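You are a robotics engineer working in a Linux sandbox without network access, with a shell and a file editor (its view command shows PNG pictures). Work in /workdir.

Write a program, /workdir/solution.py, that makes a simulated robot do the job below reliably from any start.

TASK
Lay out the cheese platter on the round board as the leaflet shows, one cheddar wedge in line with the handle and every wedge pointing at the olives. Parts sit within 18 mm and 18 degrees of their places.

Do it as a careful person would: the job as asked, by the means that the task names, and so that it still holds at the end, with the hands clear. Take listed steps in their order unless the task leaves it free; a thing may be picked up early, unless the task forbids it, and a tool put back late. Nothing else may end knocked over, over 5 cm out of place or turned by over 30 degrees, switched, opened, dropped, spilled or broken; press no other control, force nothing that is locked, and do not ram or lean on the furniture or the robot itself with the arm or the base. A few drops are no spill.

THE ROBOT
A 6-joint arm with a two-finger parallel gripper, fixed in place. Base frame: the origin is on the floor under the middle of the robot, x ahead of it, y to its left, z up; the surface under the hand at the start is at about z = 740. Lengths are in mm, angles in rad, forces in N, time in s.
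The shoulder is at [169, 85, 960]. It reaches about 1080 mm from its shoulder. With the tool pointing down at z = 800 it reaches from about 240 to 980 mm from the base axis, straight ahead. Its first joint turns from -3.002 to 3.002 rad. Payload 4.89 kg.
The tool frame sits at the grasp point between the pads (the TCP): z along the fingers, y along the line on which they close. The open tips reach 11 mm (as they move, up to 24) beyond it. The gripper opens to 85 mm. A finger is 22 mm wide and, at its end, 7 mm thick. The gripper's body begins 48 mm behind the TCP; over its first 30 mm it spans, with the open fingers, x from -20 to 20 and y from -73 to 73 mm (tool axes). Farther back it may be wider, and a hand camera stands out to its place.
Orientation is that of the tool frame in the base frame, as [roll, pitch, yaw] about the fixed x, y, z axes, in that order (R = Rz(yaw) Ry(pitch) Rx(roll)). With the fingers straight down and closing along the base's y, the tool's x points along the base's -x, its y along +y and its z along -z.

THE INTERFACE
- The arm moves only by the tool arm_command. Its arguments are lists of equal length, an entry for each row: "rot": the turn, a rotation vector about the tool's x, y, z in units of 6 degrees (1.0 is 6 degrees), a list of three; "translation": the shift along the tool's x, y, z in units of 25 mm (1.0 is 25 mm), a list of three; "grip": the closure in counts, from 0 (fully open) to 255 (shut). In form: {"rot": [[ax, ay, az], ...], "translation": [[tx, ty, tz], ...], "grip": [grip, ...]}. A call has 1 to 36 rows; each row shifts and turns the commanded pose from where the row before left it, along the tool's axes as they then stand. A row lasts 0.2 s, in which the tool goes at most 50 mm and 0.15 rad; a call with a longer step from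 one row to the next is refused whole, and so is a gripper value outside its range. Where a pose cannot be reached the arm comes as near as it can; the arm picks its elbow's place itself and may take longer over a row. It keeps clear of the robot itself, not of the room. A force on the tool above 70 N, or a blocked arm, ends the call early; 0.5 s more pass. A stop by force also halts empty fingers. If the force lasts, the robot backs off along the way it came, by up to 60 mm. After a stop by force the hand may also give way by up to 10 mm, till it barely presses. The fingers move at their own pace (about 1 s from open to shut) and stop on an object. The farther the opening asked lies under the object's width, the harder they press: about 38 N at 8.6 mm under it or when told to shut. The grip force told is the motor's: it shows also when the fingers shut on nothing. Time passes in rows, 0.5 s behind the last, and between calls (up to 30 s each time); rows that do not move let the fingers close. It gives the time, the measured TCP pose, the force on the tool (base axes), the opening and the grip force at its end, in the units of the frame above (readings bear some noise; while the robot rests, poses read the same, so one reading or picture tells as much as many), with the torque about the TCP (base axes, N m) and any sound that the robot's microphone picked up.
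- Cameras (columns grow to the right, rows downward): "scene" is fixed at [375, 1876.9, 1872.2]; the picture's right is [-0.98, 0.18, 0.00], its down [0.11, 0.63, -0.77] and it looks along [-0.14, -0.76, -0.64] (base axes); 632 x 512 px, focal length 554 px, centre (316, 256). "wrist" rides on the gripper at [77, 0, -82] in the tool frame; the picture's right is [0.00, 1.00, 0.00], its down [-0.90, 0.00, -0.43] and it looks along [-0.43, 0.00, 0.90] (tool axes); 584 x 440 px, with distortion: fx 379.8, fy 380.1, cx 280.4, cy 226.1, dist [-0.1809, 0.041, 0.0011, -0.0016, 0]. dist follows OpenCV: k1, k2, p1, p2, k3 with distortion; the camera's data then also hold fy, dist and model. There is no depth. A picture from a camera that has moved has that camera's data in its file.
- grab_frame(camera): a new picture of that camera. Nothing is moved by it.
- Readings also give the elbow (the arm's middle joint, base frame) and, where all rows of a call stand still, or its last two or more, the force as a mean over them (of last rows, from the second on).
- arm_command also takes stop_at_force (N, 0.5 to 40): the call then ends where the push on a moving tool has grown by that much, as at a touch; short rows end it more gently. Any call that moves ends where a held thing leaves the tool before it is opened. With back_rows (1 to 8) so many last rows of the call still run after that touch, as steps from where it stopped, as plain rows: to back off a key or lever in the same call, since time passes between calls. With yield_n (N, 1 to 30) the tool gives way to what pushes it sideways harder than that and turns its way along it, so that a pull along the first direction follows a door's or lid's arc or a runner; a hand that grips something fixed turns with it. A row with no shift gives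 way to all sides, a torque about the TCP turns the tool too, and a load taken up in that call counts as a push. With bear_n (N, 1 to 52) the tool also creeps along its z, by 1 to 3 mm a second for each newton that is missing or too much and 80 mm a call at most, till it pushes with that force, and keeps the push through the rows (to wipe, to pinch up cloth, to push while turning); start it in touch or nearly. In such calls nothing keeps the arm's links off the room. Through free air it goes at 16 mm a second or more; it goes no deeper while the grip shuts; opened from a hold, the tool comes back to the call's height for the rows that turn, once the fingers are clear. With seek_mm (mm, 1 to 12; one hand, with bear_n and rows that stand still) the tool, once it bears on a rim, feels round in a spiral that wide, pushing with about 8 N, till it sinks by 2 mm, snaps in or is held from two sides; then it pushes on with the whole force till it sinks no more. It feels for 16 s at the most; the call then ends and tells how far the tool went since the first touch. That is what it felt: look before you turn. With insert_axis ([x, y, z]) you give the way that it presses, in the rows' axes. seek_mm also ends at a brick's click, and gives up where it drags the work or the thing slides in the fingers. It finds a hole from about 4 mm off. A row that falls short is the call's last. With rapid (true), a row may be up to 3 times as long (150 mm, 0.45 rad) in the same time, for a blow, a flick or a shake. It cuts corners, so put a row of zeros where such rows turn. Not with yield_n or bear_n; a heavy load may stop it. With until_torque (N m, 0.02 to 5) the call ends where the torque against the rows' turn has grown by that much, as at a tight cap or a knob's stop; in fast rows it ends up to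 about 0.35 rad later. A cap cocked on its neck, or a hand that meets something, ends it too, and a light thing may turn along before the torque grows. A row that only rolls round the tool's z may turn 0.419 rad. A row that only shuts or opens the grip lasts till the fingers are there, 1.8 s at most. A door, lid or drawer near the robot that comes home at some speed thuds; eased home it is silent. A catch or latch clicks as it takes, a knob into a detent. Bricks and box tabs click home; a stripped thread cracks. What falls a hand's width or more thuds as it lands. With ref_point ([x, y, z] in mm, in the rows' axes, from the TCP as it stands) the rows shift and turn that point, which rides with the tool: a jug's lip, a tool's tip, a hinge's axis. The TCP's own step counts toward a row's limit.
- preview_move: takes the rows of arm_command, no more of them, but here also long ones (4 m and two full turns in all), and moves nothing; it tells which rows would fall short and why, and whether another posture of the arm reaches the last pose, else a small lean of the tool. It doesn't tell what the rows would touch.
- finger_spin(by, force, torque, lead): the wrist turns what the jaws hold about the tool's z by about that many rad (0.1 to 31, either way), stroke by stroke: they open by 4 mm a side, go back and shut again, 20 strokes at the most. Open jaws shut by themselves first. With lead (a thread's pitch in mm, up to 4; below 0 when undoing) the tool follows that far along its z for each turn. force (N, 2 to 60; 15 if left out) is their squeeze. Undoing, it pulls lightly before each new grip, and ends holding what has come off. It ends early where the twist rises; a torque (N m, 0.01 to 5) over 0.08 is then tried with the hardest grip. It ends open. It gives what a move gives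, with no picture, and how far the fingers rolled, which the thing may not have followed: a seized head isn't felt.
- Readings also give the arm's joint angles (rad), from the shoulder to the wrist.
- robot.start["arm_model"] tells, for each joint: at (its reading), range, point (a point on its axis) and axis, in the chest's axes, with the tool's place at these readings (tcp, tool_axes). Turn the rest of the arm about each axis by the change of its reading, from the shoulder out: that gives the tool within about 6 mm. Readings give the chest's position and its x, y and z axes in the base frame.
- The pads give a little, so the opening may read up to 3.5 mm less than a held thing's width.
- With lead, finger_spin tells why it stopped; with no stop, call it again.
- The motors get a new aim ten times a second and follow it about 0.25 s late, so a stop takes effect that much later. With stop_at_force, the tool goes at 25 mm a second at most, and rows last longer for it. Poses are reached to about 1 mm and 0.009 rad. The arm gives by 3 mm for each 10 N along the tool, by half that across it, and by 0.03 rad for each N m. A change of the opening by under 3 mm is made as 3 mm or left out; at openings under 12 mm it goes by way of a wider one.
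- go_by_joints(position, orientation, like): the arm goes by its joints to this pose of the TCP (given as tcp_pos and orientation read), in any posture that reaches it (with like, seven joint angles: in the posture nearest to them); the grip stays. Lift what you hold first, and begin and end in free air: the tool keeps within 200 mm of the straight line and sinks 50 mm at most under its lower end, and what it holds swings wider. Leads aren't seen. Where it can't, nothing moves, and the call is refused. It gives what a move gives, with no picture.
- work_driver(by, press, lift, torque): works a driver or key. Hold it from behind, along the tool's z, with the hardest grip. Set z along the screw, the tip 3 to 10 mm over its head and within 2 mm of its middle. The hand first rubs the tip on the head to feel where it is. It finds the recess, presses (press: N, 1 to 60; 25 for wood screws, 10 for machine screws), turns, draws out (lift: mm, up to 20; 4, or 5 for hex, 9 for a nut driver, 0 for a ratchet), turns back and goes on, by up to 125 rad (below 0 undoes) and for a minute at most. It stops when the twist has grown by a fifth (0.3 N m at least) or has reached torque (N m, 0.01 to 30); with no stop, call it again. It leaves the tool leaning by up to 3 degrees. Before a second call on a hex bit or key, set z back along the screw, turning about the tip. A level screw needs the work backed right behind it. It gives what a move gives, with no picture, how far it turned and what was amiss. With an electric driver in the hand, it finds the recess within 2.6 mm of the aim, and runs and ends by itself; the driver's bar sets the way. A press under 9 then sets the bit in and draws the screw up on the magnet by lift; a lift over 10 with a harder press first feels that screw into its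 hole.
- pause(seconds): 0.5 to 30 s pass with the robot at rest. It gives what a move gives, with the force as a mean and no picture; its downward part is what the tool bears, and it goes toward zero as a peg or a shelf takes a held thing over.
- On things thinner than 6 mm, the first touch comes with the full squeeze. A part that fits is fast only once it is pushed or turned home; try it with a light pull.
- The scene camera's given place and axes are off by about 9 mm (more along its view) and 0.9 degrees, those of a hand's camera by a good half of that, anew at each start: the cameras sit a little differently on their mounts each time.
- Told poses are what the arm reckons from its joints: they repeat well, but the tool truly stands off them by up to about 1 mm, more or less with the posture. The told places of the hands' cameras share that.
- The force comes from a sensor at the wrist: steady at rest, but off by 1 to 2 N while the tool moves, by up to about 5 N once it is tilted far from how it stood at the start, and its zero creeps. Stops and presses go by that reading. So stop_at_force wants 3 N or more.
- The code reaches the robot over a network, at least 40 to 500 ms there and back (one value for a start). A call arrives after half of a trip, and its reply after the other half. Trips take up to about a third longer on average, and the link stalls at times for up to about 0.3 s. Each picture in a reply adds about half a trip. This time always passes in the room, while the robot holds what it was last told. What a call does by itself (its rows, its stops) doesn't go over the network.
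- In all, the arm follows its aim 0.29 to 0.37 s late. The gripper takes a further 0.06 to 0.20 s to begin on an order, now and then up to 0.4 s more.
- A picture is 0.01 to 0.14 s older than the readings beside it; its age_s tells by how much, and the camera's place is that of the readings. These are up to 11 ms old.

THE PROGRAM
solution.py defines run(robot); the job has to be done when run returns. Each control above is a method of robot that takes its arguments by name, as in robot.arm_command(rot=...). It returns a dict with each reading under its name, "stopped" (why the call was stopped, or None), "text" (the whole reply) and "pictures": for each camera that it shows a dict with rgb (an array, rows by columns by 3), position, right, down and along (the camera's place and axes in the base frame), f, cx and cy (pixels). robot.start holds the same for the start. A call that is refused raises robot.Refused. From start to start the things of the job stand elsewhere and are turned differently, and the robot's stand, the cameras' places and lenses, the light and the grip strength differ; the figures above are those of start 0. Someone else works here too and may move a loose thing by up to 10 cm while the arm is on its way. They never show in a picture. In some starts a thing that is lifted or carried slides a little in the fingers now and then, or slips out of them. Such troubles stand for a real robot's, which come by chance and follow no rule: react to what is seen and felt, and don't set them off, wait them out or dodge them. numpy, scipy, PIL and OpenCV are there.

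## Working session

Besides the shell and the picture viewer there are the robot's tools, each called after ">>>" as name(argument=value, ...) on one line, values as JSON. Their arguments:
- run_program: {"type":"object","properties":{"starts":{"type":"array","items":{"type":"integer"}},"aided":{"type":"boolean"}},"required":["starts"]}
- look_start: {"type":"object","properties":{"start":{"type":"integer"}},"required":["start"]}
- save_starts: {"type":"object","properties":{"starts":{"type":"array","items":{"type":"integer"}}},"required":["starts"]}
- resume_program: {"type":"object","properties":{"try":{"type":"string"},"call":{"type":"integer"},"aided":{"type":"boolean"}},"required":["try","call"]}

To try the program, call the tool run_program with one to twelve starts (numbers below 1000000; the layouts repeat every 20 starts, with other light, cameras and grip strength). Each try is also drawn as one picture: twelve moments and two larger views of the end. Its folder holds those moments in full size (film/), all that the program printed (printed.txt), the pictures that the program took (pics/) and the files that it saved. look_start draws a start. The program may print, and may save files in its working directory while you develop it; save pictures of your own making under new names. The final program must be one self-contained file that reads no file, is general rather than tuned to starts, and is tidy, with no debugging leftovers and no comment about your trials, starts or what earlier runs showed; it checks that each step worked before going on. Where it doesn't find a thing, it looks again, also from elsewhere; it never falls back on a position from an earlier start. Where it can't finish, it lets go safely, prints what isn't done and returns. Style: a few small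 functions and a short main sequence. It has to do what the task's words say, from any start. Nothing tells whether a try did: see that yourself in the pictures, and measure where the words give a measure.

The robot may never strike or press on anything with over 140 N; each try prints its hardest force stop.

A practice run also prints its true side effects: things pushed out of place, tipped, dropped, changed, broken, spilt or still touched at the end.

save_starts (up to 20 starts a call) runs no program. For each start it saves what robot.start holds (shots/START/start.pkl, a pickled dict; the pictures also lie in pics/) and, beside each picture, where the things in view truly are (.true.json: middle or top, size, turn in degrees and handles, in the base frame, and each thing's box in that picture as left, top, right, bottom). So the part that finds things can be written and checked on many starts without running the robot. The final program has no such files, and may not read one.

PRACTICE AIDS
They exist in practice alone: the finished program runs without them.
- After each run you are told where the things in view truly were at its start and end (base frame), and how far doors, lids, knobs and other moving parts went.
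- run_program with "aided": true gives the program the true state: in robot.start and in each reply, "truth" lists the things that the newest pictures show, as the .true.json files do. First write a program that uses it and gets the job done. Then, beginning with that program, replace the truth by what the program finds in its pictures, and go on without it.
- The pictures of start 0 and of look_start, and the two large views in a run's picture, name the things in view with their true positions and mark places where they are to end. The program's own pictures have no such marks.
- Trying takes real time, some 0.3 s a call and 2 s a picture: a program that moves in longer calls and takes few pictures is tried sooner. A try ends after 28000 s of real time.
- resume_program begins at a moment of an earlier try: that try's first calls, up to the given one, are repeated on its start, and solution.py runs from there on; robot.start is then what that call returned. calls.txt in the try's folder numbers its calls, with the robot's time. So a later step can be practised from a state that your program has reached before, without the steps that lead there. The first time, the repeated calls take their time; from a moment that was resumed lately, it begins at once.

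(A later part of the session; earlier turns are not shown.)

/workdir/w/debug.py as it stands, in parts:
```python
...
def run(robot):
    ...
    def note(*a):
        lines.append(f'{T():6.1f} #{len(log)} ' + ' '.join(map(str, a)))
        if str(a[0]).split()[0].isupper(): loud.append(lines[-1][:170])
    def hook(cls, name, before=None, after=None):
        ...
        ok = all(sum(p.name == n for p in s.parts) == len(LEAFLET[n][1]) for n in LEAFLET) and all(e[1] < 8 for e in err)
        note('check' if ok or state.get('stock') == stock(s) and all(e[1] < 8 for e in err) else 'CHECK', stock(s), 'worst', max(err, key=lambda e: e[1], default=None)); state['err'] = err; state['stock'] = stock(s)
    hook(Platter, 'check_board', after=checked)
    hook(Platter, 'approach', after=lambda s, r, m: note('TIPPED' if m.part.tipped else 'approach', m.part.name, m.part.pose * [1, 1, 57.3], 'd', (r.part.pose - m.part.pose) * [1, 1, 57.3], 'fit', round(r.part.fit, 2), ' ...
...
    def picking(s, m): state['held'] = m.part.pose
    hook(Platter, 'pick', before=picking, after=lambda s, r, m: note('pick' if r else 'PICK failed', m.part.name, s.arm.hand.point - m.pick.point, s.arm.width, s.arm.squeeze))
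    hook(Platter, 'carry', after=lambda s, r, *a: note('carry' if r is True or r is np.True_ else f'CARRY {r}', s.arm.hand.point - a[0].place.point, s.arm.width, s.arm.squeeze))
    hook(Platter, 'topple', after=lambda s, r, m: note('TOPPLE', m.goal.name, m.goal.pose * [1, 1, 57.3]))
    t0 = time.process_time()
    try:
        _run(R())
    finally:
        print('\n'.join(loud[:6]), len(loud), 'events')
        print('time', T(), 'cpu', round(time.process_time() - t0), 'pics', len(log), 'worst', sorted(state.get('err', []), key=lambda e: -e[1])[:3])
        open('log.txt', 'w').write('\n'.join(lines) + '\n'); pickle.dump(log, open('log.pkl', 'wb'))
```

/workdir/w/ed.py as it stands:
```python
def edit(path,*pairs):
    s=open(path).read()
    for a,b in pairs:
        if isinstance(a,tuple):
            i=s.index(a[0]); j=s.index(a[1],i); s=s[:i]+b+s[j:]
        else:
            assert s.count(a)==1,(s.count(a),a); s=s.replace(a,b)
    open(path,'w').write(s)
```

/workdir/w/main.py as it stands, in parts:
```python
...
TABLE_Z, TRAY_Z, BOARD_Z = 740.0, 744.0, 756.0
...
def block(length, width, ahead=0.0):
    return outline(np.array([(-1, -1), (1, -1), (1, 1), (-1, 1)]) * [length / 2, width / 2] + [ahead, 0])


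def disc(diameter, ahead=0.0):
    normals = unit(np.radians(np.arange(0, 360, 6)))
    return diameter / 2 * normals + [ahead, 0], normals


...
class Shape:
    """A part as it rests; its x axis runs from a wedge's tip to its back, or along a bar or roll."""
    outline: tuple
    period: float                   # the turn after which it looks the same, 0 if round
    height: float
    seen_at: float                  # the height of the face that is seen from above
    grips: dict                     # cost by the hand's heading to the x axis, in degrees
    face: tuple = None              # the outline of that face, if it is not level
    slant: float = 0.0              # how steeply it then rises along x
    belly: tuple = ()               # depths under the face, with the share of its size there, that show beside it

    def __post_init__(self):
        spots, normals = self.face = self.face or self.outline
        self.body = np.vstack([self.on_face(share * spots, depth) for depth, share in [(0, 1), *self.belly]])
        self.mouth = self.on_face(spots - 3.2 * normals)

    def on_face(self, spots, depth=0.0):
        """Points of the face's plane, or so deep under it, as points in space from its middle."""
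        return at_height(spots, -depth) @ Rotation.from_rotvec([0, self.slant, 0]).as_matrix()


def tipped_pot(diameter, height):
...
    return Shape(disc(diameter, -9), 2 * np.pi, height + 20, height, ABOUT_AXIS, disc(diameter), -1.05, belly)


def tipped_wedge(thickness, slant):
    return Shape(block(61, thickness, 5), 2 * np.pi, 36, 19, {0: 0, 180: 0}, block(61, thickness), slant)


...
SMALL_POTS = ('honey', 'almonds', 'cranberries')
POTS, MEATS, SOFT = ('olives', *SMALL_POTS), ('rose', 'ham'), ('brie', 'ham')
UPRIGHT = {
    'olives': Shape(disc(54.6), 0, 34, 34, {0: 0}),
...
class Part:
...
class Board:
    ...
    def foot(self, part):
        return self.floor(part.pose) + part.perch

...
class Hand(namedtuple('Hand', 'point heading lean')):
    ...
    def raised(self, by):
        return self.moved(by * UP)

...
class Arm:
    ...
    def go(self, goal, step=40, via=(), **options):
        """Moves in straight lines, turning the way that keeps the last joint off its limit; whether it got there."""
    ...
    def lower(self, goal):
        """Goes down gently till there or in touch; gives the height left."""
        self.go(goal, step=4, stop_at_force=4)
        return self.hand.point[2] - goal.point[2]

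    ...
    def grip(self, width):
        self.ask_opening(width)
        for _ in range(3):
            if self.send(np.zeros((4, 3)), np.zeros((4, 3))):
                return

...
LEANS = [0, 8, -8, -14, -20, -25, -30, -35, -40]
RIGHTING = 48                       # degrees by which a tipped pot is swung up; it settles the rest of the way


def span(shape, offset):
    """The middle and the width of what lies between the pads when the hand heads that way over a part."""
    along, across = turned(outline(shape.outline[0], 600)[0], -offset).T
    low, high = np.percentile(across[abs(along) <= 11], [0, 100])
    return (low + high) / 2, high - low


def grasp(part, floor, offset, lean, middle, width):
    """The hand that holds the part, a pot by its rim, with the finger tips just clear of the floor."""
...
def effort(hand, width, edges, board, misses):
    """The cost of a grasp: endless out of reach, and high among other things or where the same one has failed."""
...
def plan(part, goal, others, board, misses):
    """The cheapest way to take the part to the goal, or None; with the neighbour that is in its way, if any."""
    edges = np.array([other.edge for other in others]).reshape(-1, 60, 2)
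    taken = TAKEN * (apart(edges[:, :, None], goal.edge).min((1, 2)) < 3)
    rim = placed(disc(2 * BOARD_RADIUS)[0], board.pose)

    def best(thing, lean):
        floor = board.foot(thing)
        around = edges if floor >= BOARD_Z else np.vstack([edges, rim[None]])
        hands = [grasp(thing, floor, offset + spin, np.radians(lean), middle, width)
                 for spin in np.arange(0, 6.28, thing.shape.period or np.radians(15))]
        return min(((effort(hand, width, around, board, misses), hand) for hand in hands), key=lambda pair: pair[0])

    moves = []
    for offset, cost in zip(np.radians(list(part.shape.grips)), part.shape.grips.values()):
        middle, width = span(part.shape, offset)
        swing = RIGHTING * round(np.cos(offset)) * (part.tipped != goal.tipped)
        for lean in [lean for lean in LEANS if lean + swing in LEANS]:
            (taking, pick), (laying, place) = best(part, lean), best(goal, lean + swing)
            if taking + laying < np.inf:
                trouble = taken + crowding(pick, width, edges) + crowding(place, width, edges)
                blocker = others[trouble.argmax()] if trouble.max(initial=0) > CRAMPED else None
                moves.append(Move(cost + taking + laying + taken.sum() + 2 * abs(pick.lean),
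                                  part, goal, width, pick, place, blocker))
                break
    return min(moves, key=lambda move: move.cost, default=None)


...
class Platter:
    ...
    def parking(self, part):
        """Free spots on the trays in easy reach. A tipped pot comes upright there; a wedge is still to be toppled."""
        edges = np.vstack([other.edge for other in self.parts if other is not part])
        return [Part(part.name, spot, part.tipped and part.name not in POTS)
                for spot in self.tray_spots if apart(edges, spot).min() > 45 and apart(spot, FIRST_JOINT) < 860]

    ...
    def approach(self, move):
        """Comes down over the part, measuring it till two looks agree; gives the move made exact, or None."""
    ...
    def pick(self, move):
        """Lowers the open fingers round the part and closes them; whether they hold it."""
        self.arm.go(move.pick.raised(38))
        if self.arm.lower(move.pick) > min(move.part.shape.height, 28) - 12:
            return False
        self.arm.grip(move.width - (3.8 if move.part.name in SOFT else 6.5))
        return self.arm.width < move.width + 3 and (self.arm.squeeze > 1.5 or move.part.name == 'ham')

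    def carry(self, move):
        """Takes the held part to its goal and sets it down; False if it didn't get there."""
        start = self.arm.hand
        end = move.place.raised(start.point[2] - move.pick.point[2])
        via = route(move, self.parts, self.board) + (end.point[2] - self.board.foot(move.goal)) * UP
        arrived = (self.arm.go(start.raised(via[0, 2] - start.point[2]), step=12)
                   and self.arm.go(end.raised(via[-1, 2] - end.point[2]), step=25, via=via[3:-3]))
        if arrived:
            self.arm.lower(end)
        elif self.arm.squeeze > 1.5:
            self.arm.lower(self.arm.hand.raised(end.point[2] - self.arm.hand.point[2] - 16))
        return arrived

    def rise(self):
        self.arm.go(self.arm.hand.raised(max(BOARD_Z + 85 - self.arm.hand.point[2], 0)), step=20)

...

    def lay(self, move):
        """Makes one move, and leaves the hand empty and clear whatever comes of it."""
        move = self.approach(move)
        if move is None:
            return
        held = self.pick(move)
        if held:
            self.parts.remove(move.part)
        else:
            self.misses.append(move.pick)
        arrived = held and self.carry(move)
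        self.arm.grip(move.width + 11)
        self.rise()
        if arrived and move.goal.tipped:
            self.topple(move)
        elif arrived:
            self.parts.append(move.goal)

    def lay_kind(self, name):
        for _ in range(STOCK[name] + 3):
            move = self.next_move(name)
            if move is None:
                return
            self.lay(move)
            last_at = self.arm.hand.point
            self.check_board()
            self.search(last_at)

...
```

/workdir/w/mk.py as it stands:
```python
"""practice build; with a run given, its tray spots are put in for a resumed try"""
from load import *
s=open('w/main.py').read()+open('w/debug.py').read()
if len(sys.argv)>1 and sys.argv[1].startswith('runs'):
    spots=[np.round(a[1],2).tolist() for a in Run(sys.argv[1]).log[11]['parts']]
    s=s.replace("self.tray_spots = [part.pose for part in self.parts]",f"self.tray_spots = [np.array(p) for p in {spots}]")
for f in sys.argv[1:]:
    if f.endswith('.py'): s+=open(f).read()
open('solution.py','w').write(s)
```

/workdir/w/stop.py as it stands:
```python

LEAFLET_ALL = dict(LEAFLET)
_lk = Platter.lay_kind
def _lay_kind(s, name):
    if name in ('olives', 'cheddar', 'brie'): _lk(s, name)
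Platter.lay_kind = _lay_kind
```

View /workdir/w/a.png

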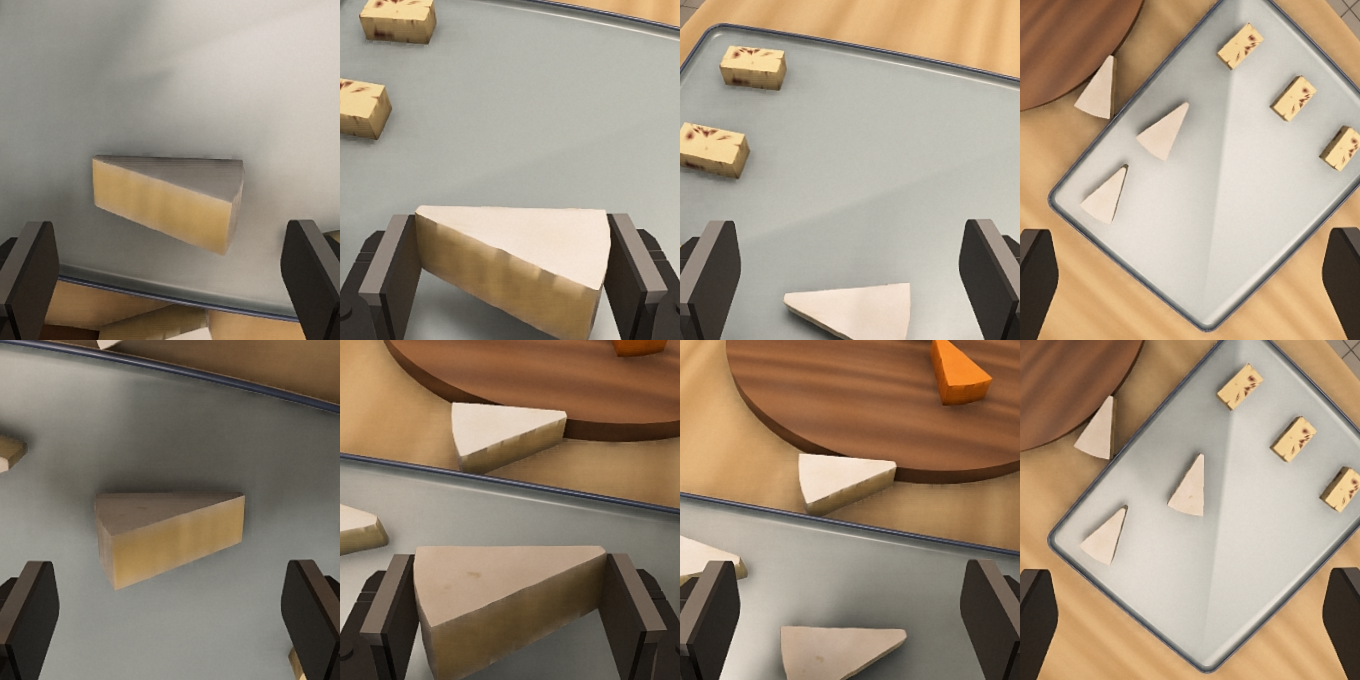

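```bash
cd /workdir; export OMP_NUM_THREADS=1 OPENBLAS_NUM_THREADS=1; cat > w/e7.py <<'E'
from ed import edit
edit('w/main.py',
("that show beside it\n","that show beside it\n    swings: dict = None             # by heading, the hand's leans at taking and at laying that bring it upright\n"),
(("def tipped_pot(","ABOUT_AXIS = {"),'''def tipped_pot(diameter, height):
    belly = [(height * depth, np.sqrt(1 - 0.6 * depth ** 2)) for depth in (0.25, 0.5, 0.75, 1)]
    swings = {heading: (-40, 8) if heading < 90 else (8, -40) for heading in ABOUT_AXIS}
    return Shape(disc(diameter, -9), 2 * np.pi, height + 20, height, ABOUT_AXIS, disc(diameter), -1.05, belly, swings)


def tipped_wedge(thickness, slant):
    """It is swung over when held from tip to back; held by its faces it can only be moved to more room."""
    return Shape(block(61, thickness, 5), 2 * np.pi, 36, 19, {90: 0, -90: 0, 0: 1.2, 180: 1.2},
                 block(61, thickness), slant, swings={90: (0, -56), -90: (0, -56)})


'''),
("RIGHTING = 48                       # degrees by which a tipped pot is swung up; it settles the rest of the way\n",""),
(("    def best(thing, lean):","                trouble = taken"),'''    def best(thing, lean, period):
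        floor = board.foot(thing)
        around = edges if floor >= BOARD_Z else np.vstack([edges, rim[None]])
        hands = [grasp(thing, floor, np.radians(heading) + spin, np.radians(lean), middle, width)
                 for spin in np.arange(0, 6.28, period or np.radians(15))]
        return min(((effort(hand, width, around, board, misses), hand) for hand in hands), key=lambda pair: pair[0])

    shape, moves = part.shape, []
    for heading, cost in shape.grips.items():
        middle, width = span(shape, np.radians(heading))
        for first, last in [shape.swings[heading]] if heading in (shape.swings or ()) else zip(LEANS, LEANS):
            taking, pick = best(part, first, shape.period)
            laying, place = best(goal, last, 0 if part.tipped else shape.period)
            if taking + laying < np.inf:
'''),
("Free spots on the trays in easy reach. A tipped pot comes upright there; a wedge is still to be toppled.","Free spots on the trays in easy reach, to put a part out of the way or to set it upright."),
('''        return [Part(part.name, spot, part.tipped and part.name not in POTS)
                for spot in self.tray_spots if apart''','''        return [Part(part.name, spot) for spot in self.tray_spots
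                if apart'''),
('''        if self.arm.lower(move.pick) > min(move.part.shape.height, 28) - 12:
            return False
''','''        by_its_tip = move.part.tipped and move.width > 60        # that lies on the floor, so feel for the floor
        self.arm.lower(move.pick.raised(-18 if by_its_tip else 0))
        if self.arm.hand.point[2] - move.pick.point[2] > (0 if by_its_tip else move.part.shape.height - 12):
            return False
        if by_its_tip:
            self.arm.go(self.arm.hand.raised(4))
'''),
("end = move.place.raised(start.point[2] - move.pick.point[2])","end = move.place.raised(max(start.point[2] - move.pick.point[2], 0))"),
(("    def rise(self):","    def lay_kind("),'''    def lay(self, move):
        """Makes one move, and leaves the hand open and clear whatever comes of it."""
        move = self.approach(move)
        if move is None:
            return
        held = self.pick(move)
        if held:
            self.parts.remove(move.part)
        if not (held and self.carry(move)):
            self.misses.append(move.pick)
        elif not move.part.tipped:
            self.parts.append(move.goal)
        self.arm.grip(move.width + 11)
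        self.arm.go(self.arm.hand.raised(max(BOARD_Z + 85 - self.arm.hand.point[2], 0)), step=20)

'''))
edit('w/debug.py',("    hook(Platter, 'topple', after=lambda s, r, m: note('TOPPLE', m.goal.name, m.goal.pose * [1, 1, 57.3]))\n",""))
E
PYTHONPATH=w python w/e7.py; python w/mk.py runs/019_start29 w/stop.py; python -c "import solution"; python - <<'E'
import json,glob
for s in (0,4,9):
  for t in json.load(open(f'shots/{s}/pics/000_scene.true.json')):
    if not isinstance(t,dict): print(t); break
    if 'leaf' in t['name'] or 'tray' in t['name'] or 'board' in t['name']: print(s,{k:v for k,v in t.items() if k!='box'})
E
```

```text
time_s
time_s
time_s
```

>>> resume_program(try="019_start29", call=49, aided=true)

```text
start 29: the program ran to its end; ended at 450 s after 136 calls; force stops 0; side effects: none; picture: runs/027_start29/film.png
truly, at the start (base frame, mm): round board middle [629.0, -134.0, 748.0], turned -135.0 degrees; small olive bowl middle [444.0, -400.0, 761.0], turned -130.0 degrees; thick cheddar wedge middle [956.0, 126.0, 754.0], turned -35.0 degrees; thick brie wedge middle [876.0, 183.0, 755.0], turned -32.0 degrees; cranberry cheese bar middle [798.0, 238.0, 753.0], turned -120.0 degrees; ham roll middle [326.0, -202.0, 753.0], turned -133.0 degrees; honey pot middle [445.0, -304.0, 758.0], turned -130.0 degrees; salami rose middle [382.0, -250.0, 756.0], turned -130.0 degrees; thick cheddar wedge middle [913.0, 66.0, 754.0], turned -31.0 degrees; thick brie wedge middle [833.0, 123.0, 755.0], turned -35.0 degrees; cranberry cheese bar middle [755.0, 178.0, 753.0], turned -124.0 degrees; ham roll middle [278.0, -259.0, 753.0], turned -130.0 degrees; almond pot middle [388.0, -353.0, 758.0], turned -130.0 degrees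; salami rose middle [334.0, -307.0, 756.0], turned -80.0 degrees; thick cheddar wedge middle [870.0, 6.0, 754.0], turned -27.0 degrees; thick brie wedge middle [790.0, 63.0, 755.0], turned -38.0 degrees
truly, at the end (base frame, mm): round board middle [629.0, -134.0, 748.0], turned -135.0 degrees; small olive bowl middle [609.0, -114.0, 773.0], turned -100.0 degrees; thick cheddar wedge middle [531.0, -134.0, 766.0], turned -165.0 degrees; thick brie wedge middle [553.0, -57.0, 767.0], turned 136.0 degrees; cranberry cheese bar middle [798.0, 238.0, 753.0], turned -120.0 degrees; ham roll middle [326.0, -202.0, 753.0], turned -133.0 degrees; honey pot middle [445.0, -304.0, 758.0], turned -130.0 degrees; salami rose middle [382.0, -250.0, 756.0], turned -130.0 degrees; thick cheddar wedge middle [629.0, -36.0, 766.0], turned 75.0 degrees; thick brie wedge middle [588.0, -188.0, 767.0], turned -104.0 degrees; cranberry cheese bar middle [755.0, 178.0, 753.0], turned -124.0 degrees; ham roll middle [278.0, -259.0, 753.0], turned -130.0 degrees; almond pot middle [388.0, -353.0, 758.0], turned -130.0 degrees; salami rose middle [334.0, -307.0, 756.0], turned -80.0 degrees; thick cheddar wedge middle [663.0, -168.0, 766.0], turned -45.0 degrees; thick brie wedge middle [684.0, -93.0, 767.0], turned 16.0 degrees
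Not in place: honey, almonds, cranberries, rose, rose, rose, bar, bar, bar, ham, ham, ham
 283.9 #25 TIPPED cheddar [935.3 126.2   1.5] d [0.8 0.8 0. ] fit 0.65 perch 0.0 cost 0.24 w 61.0 lean 0 781
 310.1 #26 CHECK oli1 che2 bri3 hon1 alm1 cra1 ros3 bar3 ham3 worst ('cheddar', 3.7) 2 events
time 449.2 cpu 69 pics 39 worst [('cheddar', 3.9), ('brie', 2.8), ('brie', 1.7)]
```

View /workdir/start0/pics/000_scene.png

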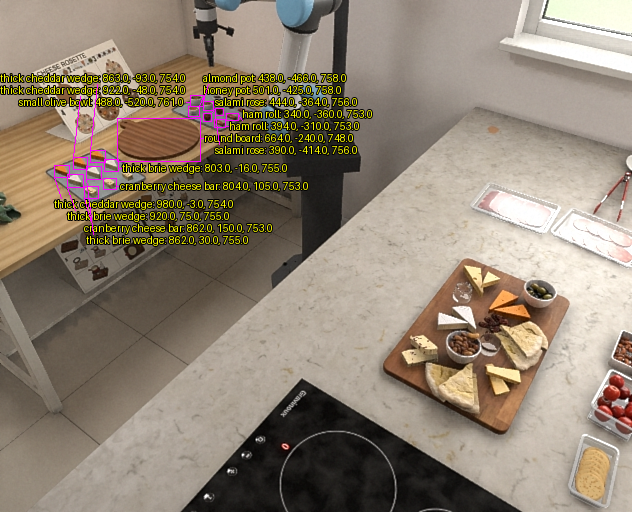

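```bash
cd /workdir; ls; ls w; ls runs | tail -20; wc -l w/main.py; cat w/mk.py; cat w/debug.py
```

```text
pics
runs
shots
solution.py
start0
w
S.png
W.png
a.png
b.png
cam.py
data.py
debug.py
e1.py
e2.py
e3.py
e4.py
e5.py
e6.py
e7.py
ed.py
ev.py
last_solution.py
lib0.py
lib1.py
load.py
m2.py
main.py
main_v1.py
main_v2.py
mk.py
mont.py
mounts.pkl
plane.pkl
rows.pkl
score.py
stop.py
t1.py
t10.py
t11.py
t12.py
t13.py
t2.py
t20.py
t21.py
t22.py
t23.py
t24.py
t25.py
t3.py
t4.py
t5.py
t6.py
t7.py
t8.py
t9.py
v_base.py
v_board.py
v_parts.py
x1.py
018_start34
019_start24
019_start29
019_start31
019_start34
020_start23
020_start24
020_start29
020_start33
020_start37
020_start38
020_start39
020_start49
021_start29
022_start29
023_start24
024_start24
025_start24
026_start24
027_start29
874 w/main.py
"""practice build; with a run given, its tray spots are put in for a resumed try"""
from load import *
s=open('w/main.py').read()+open('w/debug.py').read()
if len(sys.argv)>1 and sys.argv[1].startswith('runs'):
    spots=[np.round(a[1],2).tolist() for a in Run(sys.argv[1]).log[11]['parts']]
    s=s.replace("self.tray_spots = [part.pose for part in self.parts]",f"self.tray_spots = [np.array(p) for p in {spots}]")
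for f in sys.argv[1:]:
    if f.endswith('.py'): s+=open(f).read()
open('solution.py','w').write(s)


# ================= practice logging =================
import pickle, time
_run = run
def run(robot):
    log = []; state = {}
    def T(): return state.get('clock', 0)
    ac = robot.arm_command; gf = robot.grab_frame
    class R:
        Refused = robot.Refused; start = robot.start
        def arm_command(s, **k):
            r = ac(**k); state['clock'] = r['clock']
            if r['stopped']: note('stop' if 'as much as was ask' in r['stopped'] or 'left the tool' in r['stopped'] else 'STOP', r['stopped'][:50], np.round(r['tcp_pos']), np.round(r['force'], 1), r['gripper_width'], r['grip_force'])
            return r
        def grab_frame(s, **k):
            r = gf(**k); p = state['p']
            log.append(dict(truth=r.get('truth'), mount=p.mount, board=p.board and (p.board.pose, p.board.wood), hand=tuple(p.arm.hand), width=p.arm.width,
                            tag=state.get('tag'), parts=[(q.name, q.pose, q.tipped) for q in p.parts]))
            if r.get('truth'):
                old = state.get('truth'); state['truth'] = r['truth']
                if old and len(old) == len(r['truth']):
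                    for a, b in zip(old, r['truth']):
                        d = np.linalg.norm(np.subtract(a['centre'], b['centre']))
                        if d > 4 and a['name'] == b['name'] and not (state.get('held') is not None and apart(np.array(a['centre']), state['held']) < 12): note('TRUTH moved', a['name'], a['centre'], b['centre'], b['yaw'], b['tilt'])
                state['held'] = None if state.get('tag') != 'pick' else state.get('held')
            return r
    lines = []; loud = []
    def note(*a):
        lines.append(f'{T():6.1f} #{len(log)} ' + ' '.join(map(str, a)))
        if str(a[0]).split()[0].isupper(): loud.append(lines[-1][:170])
    def hook(cls, name, before=None, after=None):
        f = getattr(cls, name)
        def g(s, *a, **k):
            if cls is Platter: state['p'] = s; state['tag'] = name
            if before: before(s, *a)
            r = f(s, *a, **k)
            if after: after(s, r, *a)
            return r
        setattr(cls, name, g)
    np.set_printoptions(precision=1, suppress=True, linewidth=200)
    def stock(s): return ' '.join(f'{n[:3]}{sum(p.name == n for p in s.parts)}' + '*' * sum(p.name == n and p.tipped for p in s.parts) for n in LEAFLET)
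    hook(Platter, 'calibrate', after=lambda s, r: note('calibrated', s.board.pose * [1, 1, 57.3], s.mount * [1, 1, 1, 57.3, 57.3, 57.3], s.board.wood * 100))
    hook(Platter, 'survey', after=lambda s, r, *a: note('survey', a[0], stock(s)))
    hook(Platter, 'find_board', after=lambda s, r: note('found' if s.board is None else 'REFOUND', r[0]))
    def checked(s, r):
        err = [(p.name, round(float(min(p.error(g) for g in s.board.places(p.name))), 1)) for p in s.parts if s.board.floor(p.pose) == BOARD_Z]
        ok = all(sum(p.name == n for p in s.parts) == len(LEAFLET[n][1]) for n in LEAFLET) and all(e[1] < 8 for e in err)
        note('check' if ok or state.get('stock') == stock(s) and all(e[1] < 8 for e in err) else 'CHECK', stock(s), 'worst', max(err, key=lambda e: e[1], default=None)); state['err'] = err; state['stock'] = stock(s)
    hook(Platter, 'check_board', after=checked)
    hook(Platter, 'approach', after=lambda s, r, m: note('TIPPED' if m.part.tipped else 'approach', m.part.name, m.part.pose * [1, 1, 57.3], 'd', (r.part.pose - m.part.pose) * [1, 1, 57.3], 'fit', round(r.part.fit, 2), 'perch', r.part.perch, 'cost', round(r.cost, 2), 'w', round(r.width, 1), 'lean', round(np.degrees(r.pick.lean)), round(r.pick.posture()[1])) if r else note('LOST at hover', m.part.name, m.part.pose))
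    hook(Platter, 'unblocked', after=lambda s, r, m: m and m.blocker and note('BLOCKED', m.part.name, m.part.pose, 'by', m.blocker.name, round(m.cost, 1), '->', r and (r.part.name, r.goal.pose)))
    def picking(s, m): state['held'] = m.part.pose
    hook(Platter, 'pick', before=picking, after=lambda s, r, m: note('pick' if r else 'PICK failed', m.part.name, s.arm.hand.point - m.pick.point, s.arm.width, s.arm.squeeze))
    hook(Platter, 'carry', after=lambda s, r, *a: note('carry' if r is True or r is np.True_ else f'CARRY {r}', s.arm.hand.point - a[0].place.point, s.arm.width, s.arm.squeeze))
    t0 = time.process_time()
    try:
        _run(R())
    finally:
        print('\n'.join(loud[:6]), len(loud), 'events')
        print('time', T(), 'cpu', round(time.process_time() - t0), 'pics', len(log), 'worst', sorted(state.get('err', []), key=lambda e: -e[1])[:3])
        open('log.txt', 'w').write('\n'.join(lines) + '\n'); pickle.dump(log, open('log.pkl', 'wb'))
```

```bash
cd /workdir; sed -n 1,460p w/main.py
```

```text
"""Lays out the cheese platter on the round board as its leaflet shows.

Lengths are in mm and angles in rad. A pose on the table is (x, y, angle).
"""
from collections import Counter, namedtuple
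from dataclasses import dataclass, replace

import cv2
import numpy as np
from scipy.optimize import least_squares
from scipy.sparse.csgraph import shortest_path
from scipy.spatial.transform import Rotation

TABLE_Z, TRAY_Z, BOARD_Z = 740.0, 744.0, 756.0
BOARD_RADIUS = 165.0
HEADROOM = 22.0                     # under a carried part: enough if it sags in the fingers, little if it falls
FIRST_JOINT = np.array([60.0, 0.0])
UP = np.array([0.0, 0.0, 1.0])
QUARTER = np.pi / 2
STRETCH = 808.0                     # the most that upper arm and forearm are asked to span

# The leaflet's steps: kind, distance from the board's middle, degrees counter-clockwise from the handle.
LEAFLET = {'olives': (0, [0]), 'cheddar': (77, [0, 120, 240]), 'brie': (77, [60, 180, 300]),
           'honey': (124, [30]), 'almonds': (124, [150]), 'cranberries': (124, [270]),
           'rose': (124, [90, 210, 330]), 'bar': (140, [0, 120, 240]), 'ham': (140, [60, 180, 300])}
STOCK = Counter({name: len(degrees) for name, (_, degrees) in LEAFLET.items()})
NEAR_ENOUGH = 8.0                   # mm and degrees; a part farther off is laid again
TOLERANCE = 18.0                    # mm and degrees


class Stuck(Exception):
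    """The job cannot go on."""


# ---------------------------------------------------------------- geometry

def wrap(angle, period=2 * np.pi):
    return (angle + period / 2) % period - period / 2


def unit(angle):
    return np.stack([np.cos(angle), np.sin(angle)], -1)


def turned(points, angle):
    return points @ np.array([unit(angle), unit(angle + QUARTER)])


def placed(points, pose):
    return turned(points, pose[2]) + pose[:2]


def at_height(points, z):
    return np.concatenate([points, np.broadcast_to(z, np.shape(points)[:-1])[..., None]], -1)


def apart(a, b):
    return np.linalg.norm(a[..., :2] - b[..., :2], axis=-1)


def bearing(point):
    return np.arctan2(*(point[:2] - FIRST_JOINT)[::-1])


def grid(centre, radius, step):
    ticks = step * np.arange(-(radius // step), radius // step + 1)
    return np.dstack(np.meshgrid(ticks, ticks)) + centre


def distances(corners):
    """How far along a line of corners each one lies."""
    return np.append(0, np.cumsum(np.linalg.norm(np.diff(corners, axis=0), axis=1)))


def spaced(corners, count):
    """Evenly spaced points from the first corner of a line to its last."""
    way = distances(corners)
    return np.transpose([np.interp(np.linspace(0, way[-1], count), way, values) for values in corners.T])


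def outline(corners, count=60):
    """Evenly spaced points and outward normals of a counter-clockwise polygon."""
    ring = np.vstack([corners, corners[:1]])
    sides = np.diff(ring, axis=0)
    lengths = np.hypot(*sides.T)
    ends = np.cumsum(lengths)
    along = (np.arange(count) + 0.5) * ends[-1] / count
    i = np.searchsorted(ends, along)
    directions = sides[i] / lengths[i, None]
    return ring[i + 1] - directions * (ends[i] - along)[:, None], turned(directions, -QUARTER)


def wedge(length, width):
    half = np.array([(length / 2 - 0.5, width / 4), (length / 2 - 2.2, width / 2), (-length / 2, 1.7)])
    return outline(np.vstack([half, half[::-1] * [1, -1]]))


def block(length, width, ahead=0.0):
    return outline(np.array([(-1, -1), (1, -1), (1, 1), (-1, 1)]) * [length / 2, width / 2] + [ahead, 0])


def disc(diameter, ahead=0.0):
    normals = unit(np.radians(np.arange(0, 360, 6)))
    return diameter / 2 * normals + [ahead, 0], normals


# ---------------------------------------------------------------- the parts

@dataclass
class Shape:
    """A part as it rests; its x axis runs from a wedge's tip to its back, or along a bar or roll."""
    outline: tuple
    period: float                   # the turn after which it looks the same, 0 if round
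    height: float
    seen_at: float                  # the height of the face that is seen from above
    grips: dict                     # cost by the hand's heading to the x axis, in degrees
    face: tuple = None              # the outline of that face, if it is not level
    slant: float = 0.0              # how steeply it then rises along x
    belly: tuple = ()               # depths under the face, with the share of its size there, that show beside it
    swings: dict = None             # by heading, the hand's leans at taking and at laying that bring it upright

    def __post_init__(self):
        spots, normals = self.face = self.face or self.outline
        self.body = np.vstack([self.on_face(share * spots, depth) for depth, share in [(0, 1), *self.belly]])
        self.mouth = self.on_face(spots - 3.2 * normals)

    def on_face(self, spots, depth=0.0):
        """Points of the face's plane, or so deep under it, as points in space from its middle."""
        return at_height(spots, -depth) @ Rotation.from_rotvec([0, self.slant, 0]).as_matrix()


def tipped_pot(diameter, height):
    belly = [(height * depth, np.sqrt(1 - 0.6 * depth ** 2)) for depth in (0.25, 0.5, 0.75, 1)]
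    swings = {heading: (-40, 8) if heading < 90 else (8, -40) for heading in ABOUT_AXIS}
    return Shape(disc(diameter, -9), 2 * np.pi, height + 20, height, ABOUT_AXIS, disc(diameter), -1.05, belly, swings)


def tipped_wedge(thickness, slant):
    """It is swung over when held from tip to back; held by its faces it can only be moved to more room."""
    return Shape(block(61, thickness, 5), 2 * np.pi, 36, 19, {90: 0, -90: 0, 0: 1.2, 180: 1.2},
                 block(61, thickness), slant, swings={90: (0, -56), -90: (0, -56)})


ABOUT_AXIS = {0: 0, 180: 0, 15: 0.3, -15: 0.3, 165: 0.3, 195: 0.3}
SMALL_POTS = ('honey', 'almonds', 'cranberries')
POTS, MEATS, SOFT = ('olives', *SMALL_POTS), ('rose', 'ham'), ('brie', 'ham')
UPRIGHT = {
    'olives': Shape(disc(54.6), 0, 34, 34, {0: 0}),
    'cheddar': Shape(wedge(62, 35.6), 2 * np.pi, 20, 20, {**ABOUT_AXIS, 90: 0.8, -90: 0.8, 150: 2, 210: 2}),
    'brie': Shape(wedge(60, 38), 2 * np.pi, 22, 22, {**ABOUT_AXIS, 90: 1, -90: 1}),
    **dict.fromkeys(SMALL_POTS, Shape(disc(46), 0, 28, 28, {0: 0})),
    'rose': Shape(disc(34), 0, 24, 18, {0: 0}),
    'bar': Shape(block(42, 22), np.pi, 19, 19, {0: 0, 90: 0.3}),
    'ham': Shape(block(52, 21), np.pi, 17, 9, {90: 0})}
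TIPPED = {'olives': tipped_pot(54.6, 34), 'cheddar': tipped_wedge(20, 0.52), 'brie': tipped_wedge(22, 0.58),
          **dict.fromkeys(SMALL_POTS, tipped_pot(46, 28))}

# Bounds on each kind's traits: redness and yellowness beside the board's wood, grain, mottle, contrast, fit.
LOOKS = {
    'olives': [(-0.35, 0.1), (-0.1, 1.0), (0.05, 9), (0, 9), (0.4, 9), (0.46, 1)],
    'cheddar': [(-0.05, 0.45), (0.15, 1.3), (0, 0.06), (0, 0.25), (0.12, 9), (0.48, 1)],
    'brie': [(-0.42, -0.12), (-0.35, -0.08), (0, 0.04), (0, 0.04), (0.01, 9), (0.5, 1)],
    'honey': [(-0.3, 0.5), (-0.25, 1.9), (0, 0.05), (0, 9), (0.1, 9), (0.48, 1)],
    'almonds': [(0.03, 0.38), (0.08, 0.5), (0.05, 9), (0, 9), (0.4, 9), (0.46, 1)],
    'cranberries': [(-0.1, 0.55), (-0.45, -0.05), (0.05, 9), (0, 9), (0.4, 9), (0.46, 1)],
    'rose': [(0.25, 1.0), (-0.23, 0.15), (0.045, 9), (0, 9), (0.2, 9), (0.56, 1)],
    'bar': [(-0.35, -0.04), (-0.14, 0.17), (0, 0.05), (0, 0.12), (0.06, 9), (0.48, 1)],
    'ham': [(0.12, 0.65), (-0.28, 0.03), (0, 0.09), (0, 0.35), (0.15, 9), (0.5, 1)]}
TIPPED_LOOKS = {
    'cheddar': [(-0.05, 0.45), (0.15, 1.3), (0, 0.06), (0, 0.25), (0, 9), (0.5, 1)],
    'brie': [(-0.35, -0.04), (-0.1, 0.3), (0, 0.04), (0, 0.12), (0.06, 9), (0.48, 1)],
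    **{name: LOOKS[name][:2] + [(0, 9), (0, 9), (0.12, 9), (0.48, 1)] for name in POTS}}


@dataclass(eq=False)
class Part:
    name: str
    pose: np.ndarray
    tipped: bool = False
    perch: float = 0.0              # how far it is propped up by something under it
    fit: float = 0.0

    @property
    def shape(self):
        return (TIPPED if self.tipped else UPRIGHT)[self.name]

    @property
    def edge(self):
        return placed(self.shape.outline[0], self.pose)

    def overlaps(self, other):
        area, _ = cv2.intersectConvexConvex(*(cv2.convexHull(np.float32(part.edge)) for part in (self, other)))
        return area > 120

    def error(self, other):
        """The greater of the distance (mm) and the turn (degrees) to the other, if that is alike."""
        if (self.name, self.tipped) != (other.name, other.tipped):
            return np.inf
        turn = wrap(self.pose[2] - other.pose[2], self.shape.period) if self.shape.period else 0
        return max(apart(self.pose, other.pose), np.degrees(abs(turn)))


# ---------------------------------------------------------------- seeing the board

class Picture:
    """A wrist picture as log lightness, redness and yellowness. mount corrects the camera's told place."""

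    def __init__(self, shot, mount):
        self.shot, self.mount = shot, mount
        self.place = np.array(shot['position'], float)
        self.axes = np.array([shot['right'], shot['down'], shot['along']], float)
        self.centre = (self.place + self.axes[2] * (BOARD_Z - self.place[2]) / self.axes[2, 2])[:2]
        blur = max(0.7, 250 / (self.place[2] - BOARD_Z))
        r, g, b = cv2.split(np.log(cv2.GaussianBlur(shot['rgb'].astype(np.float32), (0, 0), blur) + 6))
        self.colour = cv2.merge([(r + g + b) / 3, r - g, g - b])

    def project(self, points):
        local = (points - self.place) @ self.axes.T - self.mount[:3]
        local = local @ Rotation.from_rotvec(self.mount[3:]).as_matrix()
        x, y = np.moveaxis(local[..., :2] / np.maximum(local[..., 2:], 1), -1, 0).clip(-1.3, 1.3)
        k1, k2, p1, p2, k3 = self.shot['dist']
        rr = x * x + y * y
        gain = 1 + rr * (k1 + rr * (k2 + rr * k3))
        u = self.shot['f'] * (x * gain + 2 * p1 * x * y + p2 * (rr + 2 * x * x)) + self.shot['cx']
        v = self.shot['fy'] * (y * gain + 2 * p2 * x * y + p1 * (rr + 2 * y * y)) + self.shot['cy']
        return np.stack([u, v], -1)

    def sample(self, points):
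        """Colours at a table of points in space; NaN outside the picture."""
        pixels = self.project(points).astype(np.float32)
        return cv2.remap(self.colour, pixels, None, cv2.INTER_LINEAR, borderValue=(np.nan,) * 3)

    def board_tint(self, points):
        return self.sample(points) @ np.float32([0, 1, -0.3])

    def covers(self, point):
        return bool(np.all(abs(self.project(at_height(point, BOARD_Z)) - (292, 220)) < (310, 240)))

    def shows(self, part):
        """Whether the part would be seen whole, clear of the borders and of the open fingers."""
        u, v = self.project(at_height(part.edge, BOARD_Z + 12)).T
        return bool(np.all((abs(u - 292) < 275) & (v > 15) & (v < np.where(abs(u - 275) < 120, 420, 275))))


# Points (x, y) and normals of the board's edge, with the handle along x.
RIM = np.hstack([BOARD_RADIUS * unit(np.radians(np.arange(15, 346, 3))), unit(np.radians(np.arange(15, 346, 3)))])
HANDLE = np.array([(x, 26.0 * side, 0, side) for x in range(174, 204, 3) for side in (-1, 1)]
                  + [(222, y, 1, 0) for y in range(-6, 7, 3)])


def spot_board(picture, step=3.0):
    """The board's rough pose, and how much of its rim and of its handle shows."""
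    cells = grid(picture.centre, 600, step)
    tint = cv2.GaussianBlur(picture.board_tint(at_height(cells, BOARD_Z - 4)), (5, 5), 1.2)
    fall = -np.nan_to_num(np.dstack(np.gradient(tint)[::-1]))
    fall /= np.hypot(np.linalg.norm(fall, axis=2, keepdims=True), 0.01)
    ring = grid(0, BOARD_RADIUS + 2 * step, step)
    radius = np.maximum(np.linalg.norm(ring, axis=2, keepdims=True), 1)
    weight = np.maximum(1 - abs(radius - BOARD_RADIUS) / step, 0)
    rim = sum(cv2.filter2D(fall[..., i], -1, (ring / radius * weight / weight.sum())[..., i]) for i in (0, 1))
    centre = cells.reshape(-1, 2)[rim.argmax()]

    def handle(angle):
        spots = (turned(HANDLE[:, :2], angle) + centre - cells[0, 0]) / step
        column, row = np.rint(spots).astype(int).clip(0, len(cells) - 1).T
        return (fall[row, column] * turned(HANDLE[:, 2:], angle)).sum(1).mean()

    angle = max(np.radians(np.arange(-180, 180)), key=handle)
    return np.append(centre, angle), rim.max(), handle(angle)


def board_edge(picture, pose):
    """Points and normals of the board's outline: its foot where the side faces the camera, else its top."""
    edge = np.vstack([RIM, HANDLE])
    points, normals = placed(edge[:, :2], pose), turned(edge[:, 2:], pose[2])
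    facing = ((picture.place[:2] - points) * normals).sum(1) > 0
    return at_height(points, np.where(facing, TABLE_Z, BOARD_Z)), at_height(normals, 0.0)


def trace_board(picture, pose, reach):
    """Indices and pixels of the outline's points that show as a step from board to table."""
    points, normals = board_edge(picture, pose)
    offsets = np.arange(-reach - 2, reach + 2.1, 0.25)
    tint = picture.board_tint(points[:, None] + offsets[:, None] * normals[:, None])
    fall = np.nan_to_num(cv2.blur(tint[:, :-12] - tint[:, 12:], (5, 1)))
    best = fall.argmax(1)
    seen = np.flatnonzero((fall.max(1) > 0.06) & (best > 0) & (best < fall.shape[1] - 1))
    return seen, picture.project(points[seen] + offsets[best[seen] + 6, None] * normals[seen])


def fit_board(pictures, guess, reaches):
    """Fits the board's pose, and the camera's mount if the guess has one appended. Also gives the share that fits."""
    scale = np.array([30, 30, 0.1, 12, 12, 12, 0.015, 0.015, 0.015])[:len(guess)]

    def misfit(change):
        x, errors = guess + scale * change, []
        for picture, (seen, pixels) in zip(pictures, traces):
            picture.mount = x[3:] if len(x) > 3 else picture.mount
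            points, normals = (a[seen] for a in board_edge(picture, x))
            model = picture.project(points)
            along = picture.project(points + np.cross(UP, normals)) - model
            errors.append(((pixels - model) * turned(along, QUARTER)).sum(1) / np.linalg.norm(along, axis=1))
        return np.concatenate(errors + [change])

    change = np.zeros(len(guess))
    for reach in reaches:
        traces = [trace_board(picture, guess + scale * change, reach) for picture in pictures]
        change = least_squares(misfit, change, loss='cauchy', f_scale=reach / 5).x
    share = np.sum(abs(misfit(change)[:-len(guess)]) < 1.5) / len(pictures) / (len(RIM) + len(HANDLE))
    return guess + scale * change, share


@dataclass
class Board:
    pose: np.ndarray
    found_at: np.ndarray
    wood: np.ndarray

    def under_leaflet(self, point):
        """Whether a point lies where the leaflet stands, beyond the handle; its drawings are no parts."""
        ahead, aside = turned(point[:2] - self.found_at[:2], -self.found_at[2])
        return ahead > 215 and abs(aside) < 260

    def floor(self, points):
        return np.where(apart(points, self.pose) < BOARD_RADIUS, BOARD_Z, TRAY_Z)

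    def foot(self, part):
        return self.floor(part.pose) + part.perch

    def places(self, name):
        """That kind as it is to lie: wedges point at the middle, bars and rolls lie along the rim."""
        radius, degrees = LEAFLET[name]
        across = QUARTER if UPRIGHT[name].period == np.pi else 0
        return [Part(name, np.append(self.pose[:2] + radius * unit(angle), angle + across))
                for angle in self.pose[2] + np.radians(degrees)]


# ---------------------------------------------------------------- seeing the parts

def edge_field(colour, step):
    """Edges as doubled-angle vectors of length up to 1, whatever their contrast and sign."""
    dy, dx = np.nan_to_num(np.gradient(colour, step, axis=(0, 1)))
    field = cv2.merge([(dx * dx - dy * dy).sum(2), 2 * (dx * dy).sum(2)])
    power = cv2.dilate((dx * dx + dy * dy).sum(2), np.ones((3, 3))) + 0.008 ** 2
    return cv2.GaussianBlur(field / power[..., None], (0, 0), 0.6 / step)


def contours(part, angle, eye):
    """Points and normals of the edges that a part so turned shows to the eye, in the level plane through its face."""
    def silhouette(points):
        level, rise = turned(points[:, :2], angle), points[:, 2:]
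        return outline(cv2.convexHull(np.float32(level + (level - eye[:2]) * rise / (eye[2] - rise)))[:, 0])

    bodies = [part.shape.body, part.shape.mouth] if part.name in POTS else [part.shape.body]
    return np.hstack([silhouette(body) for body in bodies])


def outline_fit(field, step, points, normals):
    """For each cell, how well the edges follow those contours set there."""
    half = int(np.hypot(*points.T).max() / step) + 2
    columns, rows = np.maximum(1 - abs(np.arange(-half, half + 1) - points.T[..., None] / step), 0)
    doubled = unit(2 * np.arctan2(normals[:, 1], normals[:, 0])) / len(points)
    return sum(cv2.filter2D(field[..., i], -1, rows.T * doubled[:, i] @ columns) for i in (0, 1))


def scan(picture, board, guess, radius, step, turns):
    """Parts like the guess whose outline fits the picture's edges within that radius and those turns, best first."""
    cells = grid(guess.pose[:2], radius + 36, step)
    colour = picture.sample(at_height(cells, board.floor(cells) + guess.perch + guess.shape.seen_at))
    if guess.name in MEATS:         # petals and marbling make edges all over, but the redness is even
        colour = cv2.GaussianBlur(colour @ np.float32([0, 1, -1]), (0, 0), 1.5 / step)[..., None]
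    field = edge_field(colour, step)
    eye = picture.place - at_height(guess.pose[:2], board.foot(guess) + guess.shape.seen_at)
    angles = guess.pose[2] + np.radians(turns if guess.shape.period else [0])
    fits = np.array([outline_fit(field, step, *contours(guess, angle, eye)) for angle in angles])
    fit = fits.max(0) * (apart(cells, guess.pose) <= radius)
    peaks = (fit == cv2.dilate(fit, np.ones((11, 11)))) & (fit > 0.28)
    poses = np.dstack([cells, angles[fits.argmax(0)]])[peaks]
    return sorted((replace(guess, pose=pose, fit=f) for pose, f in zip(poses, fit[peaks])), key=lambda part: -part.fit)


def traits(picture, board, part):
    """Redness, yellowness, grain and mottle within the face, its contrast all round, and its fit."""
    shape = part.shape
    points, normals = shape.face

    def colours(spots, height):
        spots = shape.on_face(spots)
        return picture.sample(at_height(placed(spots[..., :2], part.pose), board.foot(part) + height + spots[..., 2]))

    inside = colours(np.linspace(0.1, 0.7, 7)[:, None, None] * points, shape.seen_at)
    tint = np.median(inside[..., 1:], (0, 1))
    grain = np.median(abs(np.diff(inside[:6, :, 0], 2, axis=0)))
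    mottle = np.percentile(np.linalg.norm(inside[..., 1:] - tint, axis=2), 80)
    if part.name in POTS:
        light = colours(points - np.array([0.5, 1.5, 2.5, 4, 5.5])[:, None, None] * normals, shape.seen_at)[..., 0]
        contrast = light[:3].max(0) - light[3:].min(0)
    else:
        facing = turned(normals, part.pose[2]) @ (picture.place[:2] - part.pose[:2]) > 0
        outside = colours((points + 3.5 * normals)[None], np.where(facing, 0, shape.height))[0]
        contrast = np.linalg.norm(outside[:, 1:] - tint, axis=1)
    return np.array([*(tint - board.wood), grain, mottle, np.percentile(contrast, 15), part.fit])


def looks_right(picture, board, part, rigour=1.0):
    """Whether the traits lie within that kind's bounds; under 1, any contrast and that share of the fit will do."""
    low, high = np.transpose((TIPPED_LOOKS if part.tipped else LOOKS)[part.name])
    if rigour < 1:
        low[-2:] = -np.inf, rigour * low[-1]
    if part.fit < low[-1]:
        return False
    found = traits(picture, board, part)
    return bool(np.all((low <= found) & (found <= high)))


def measure(picture, board, part):
    """The part measured finely close to where it is thought to be, or None if it isn't there."""
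    for best in scan(picture, board, part, 8, 0.75, np.arange(-9, 10, 1.5))[:1]:
        if apart(best.pose, part.pose) < 7 and looks_right(picture, board, best, 0.85):
            return best
    return None


def find_parts(picture, board, radius, names, tipped=False):
    """The parts of those kinds that show within the radius of the picture's middle."""
    # A slanting face looks different from place to place, so tipped parts are sought tile by tile.
    tiles, reach = (grid(picture.centre, radius, 70).reshape(-1, 2), 50) if tipped else ([picture.centre], radius)
    found = []
    for guess in [Part(name, np.append(tile, 0), tipped) for name in names for tile in tiles if picture.covers(tile)]:
        for rough in scan(picture, board, guess, reach, 2.0, np.arange(0, np.degrees(guess.shape.period), 7.5)):
            if picture.shows(rough) and looks_right(picture, board, rough, 0.7):
                found.append(measure(picture, board, rough))
    return [part for part in found if part and looks_right(picture, board, part)]


# ---------------------------------------------------------------- the arm

class Hand(namedtuple('Hand', 'point heading lean')):
    """A tool pose: the camera looks toward heading, and the fingers lean that way from straight down."""

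    @property
    def axes(self):
        return Rotation.from_euler('ZY', [self.heading, -self.lean]).as_matrix() @ np.diag([-1.0, 1.0, -1.0])

    @property
    def wrist(self):
        return self.point - 242 * self.axes[:, 2]

    def moved(self, shift):
        return self._replace(point=self.point + shift)

    def raised(self, by):
        return self.moved(by * UP)

    def posture(self):
        """The direction of the arm's plane, and the distance from the shoulder to the first wrist joint."""
        wrist = self.wrist - np.append(FIRST_JOINT, 960)
        plane = np.arctan2(wrist[1], wrist[0]) - np.arcsin(134 / max(np.hypot(*wrist[:2]), 135))
        link = np.cross(self.axes[:, 2], np.append(unit(plane + QUARTER), 0))
        joint = wrist - 100 * link / np.linalg.norm(link)
```

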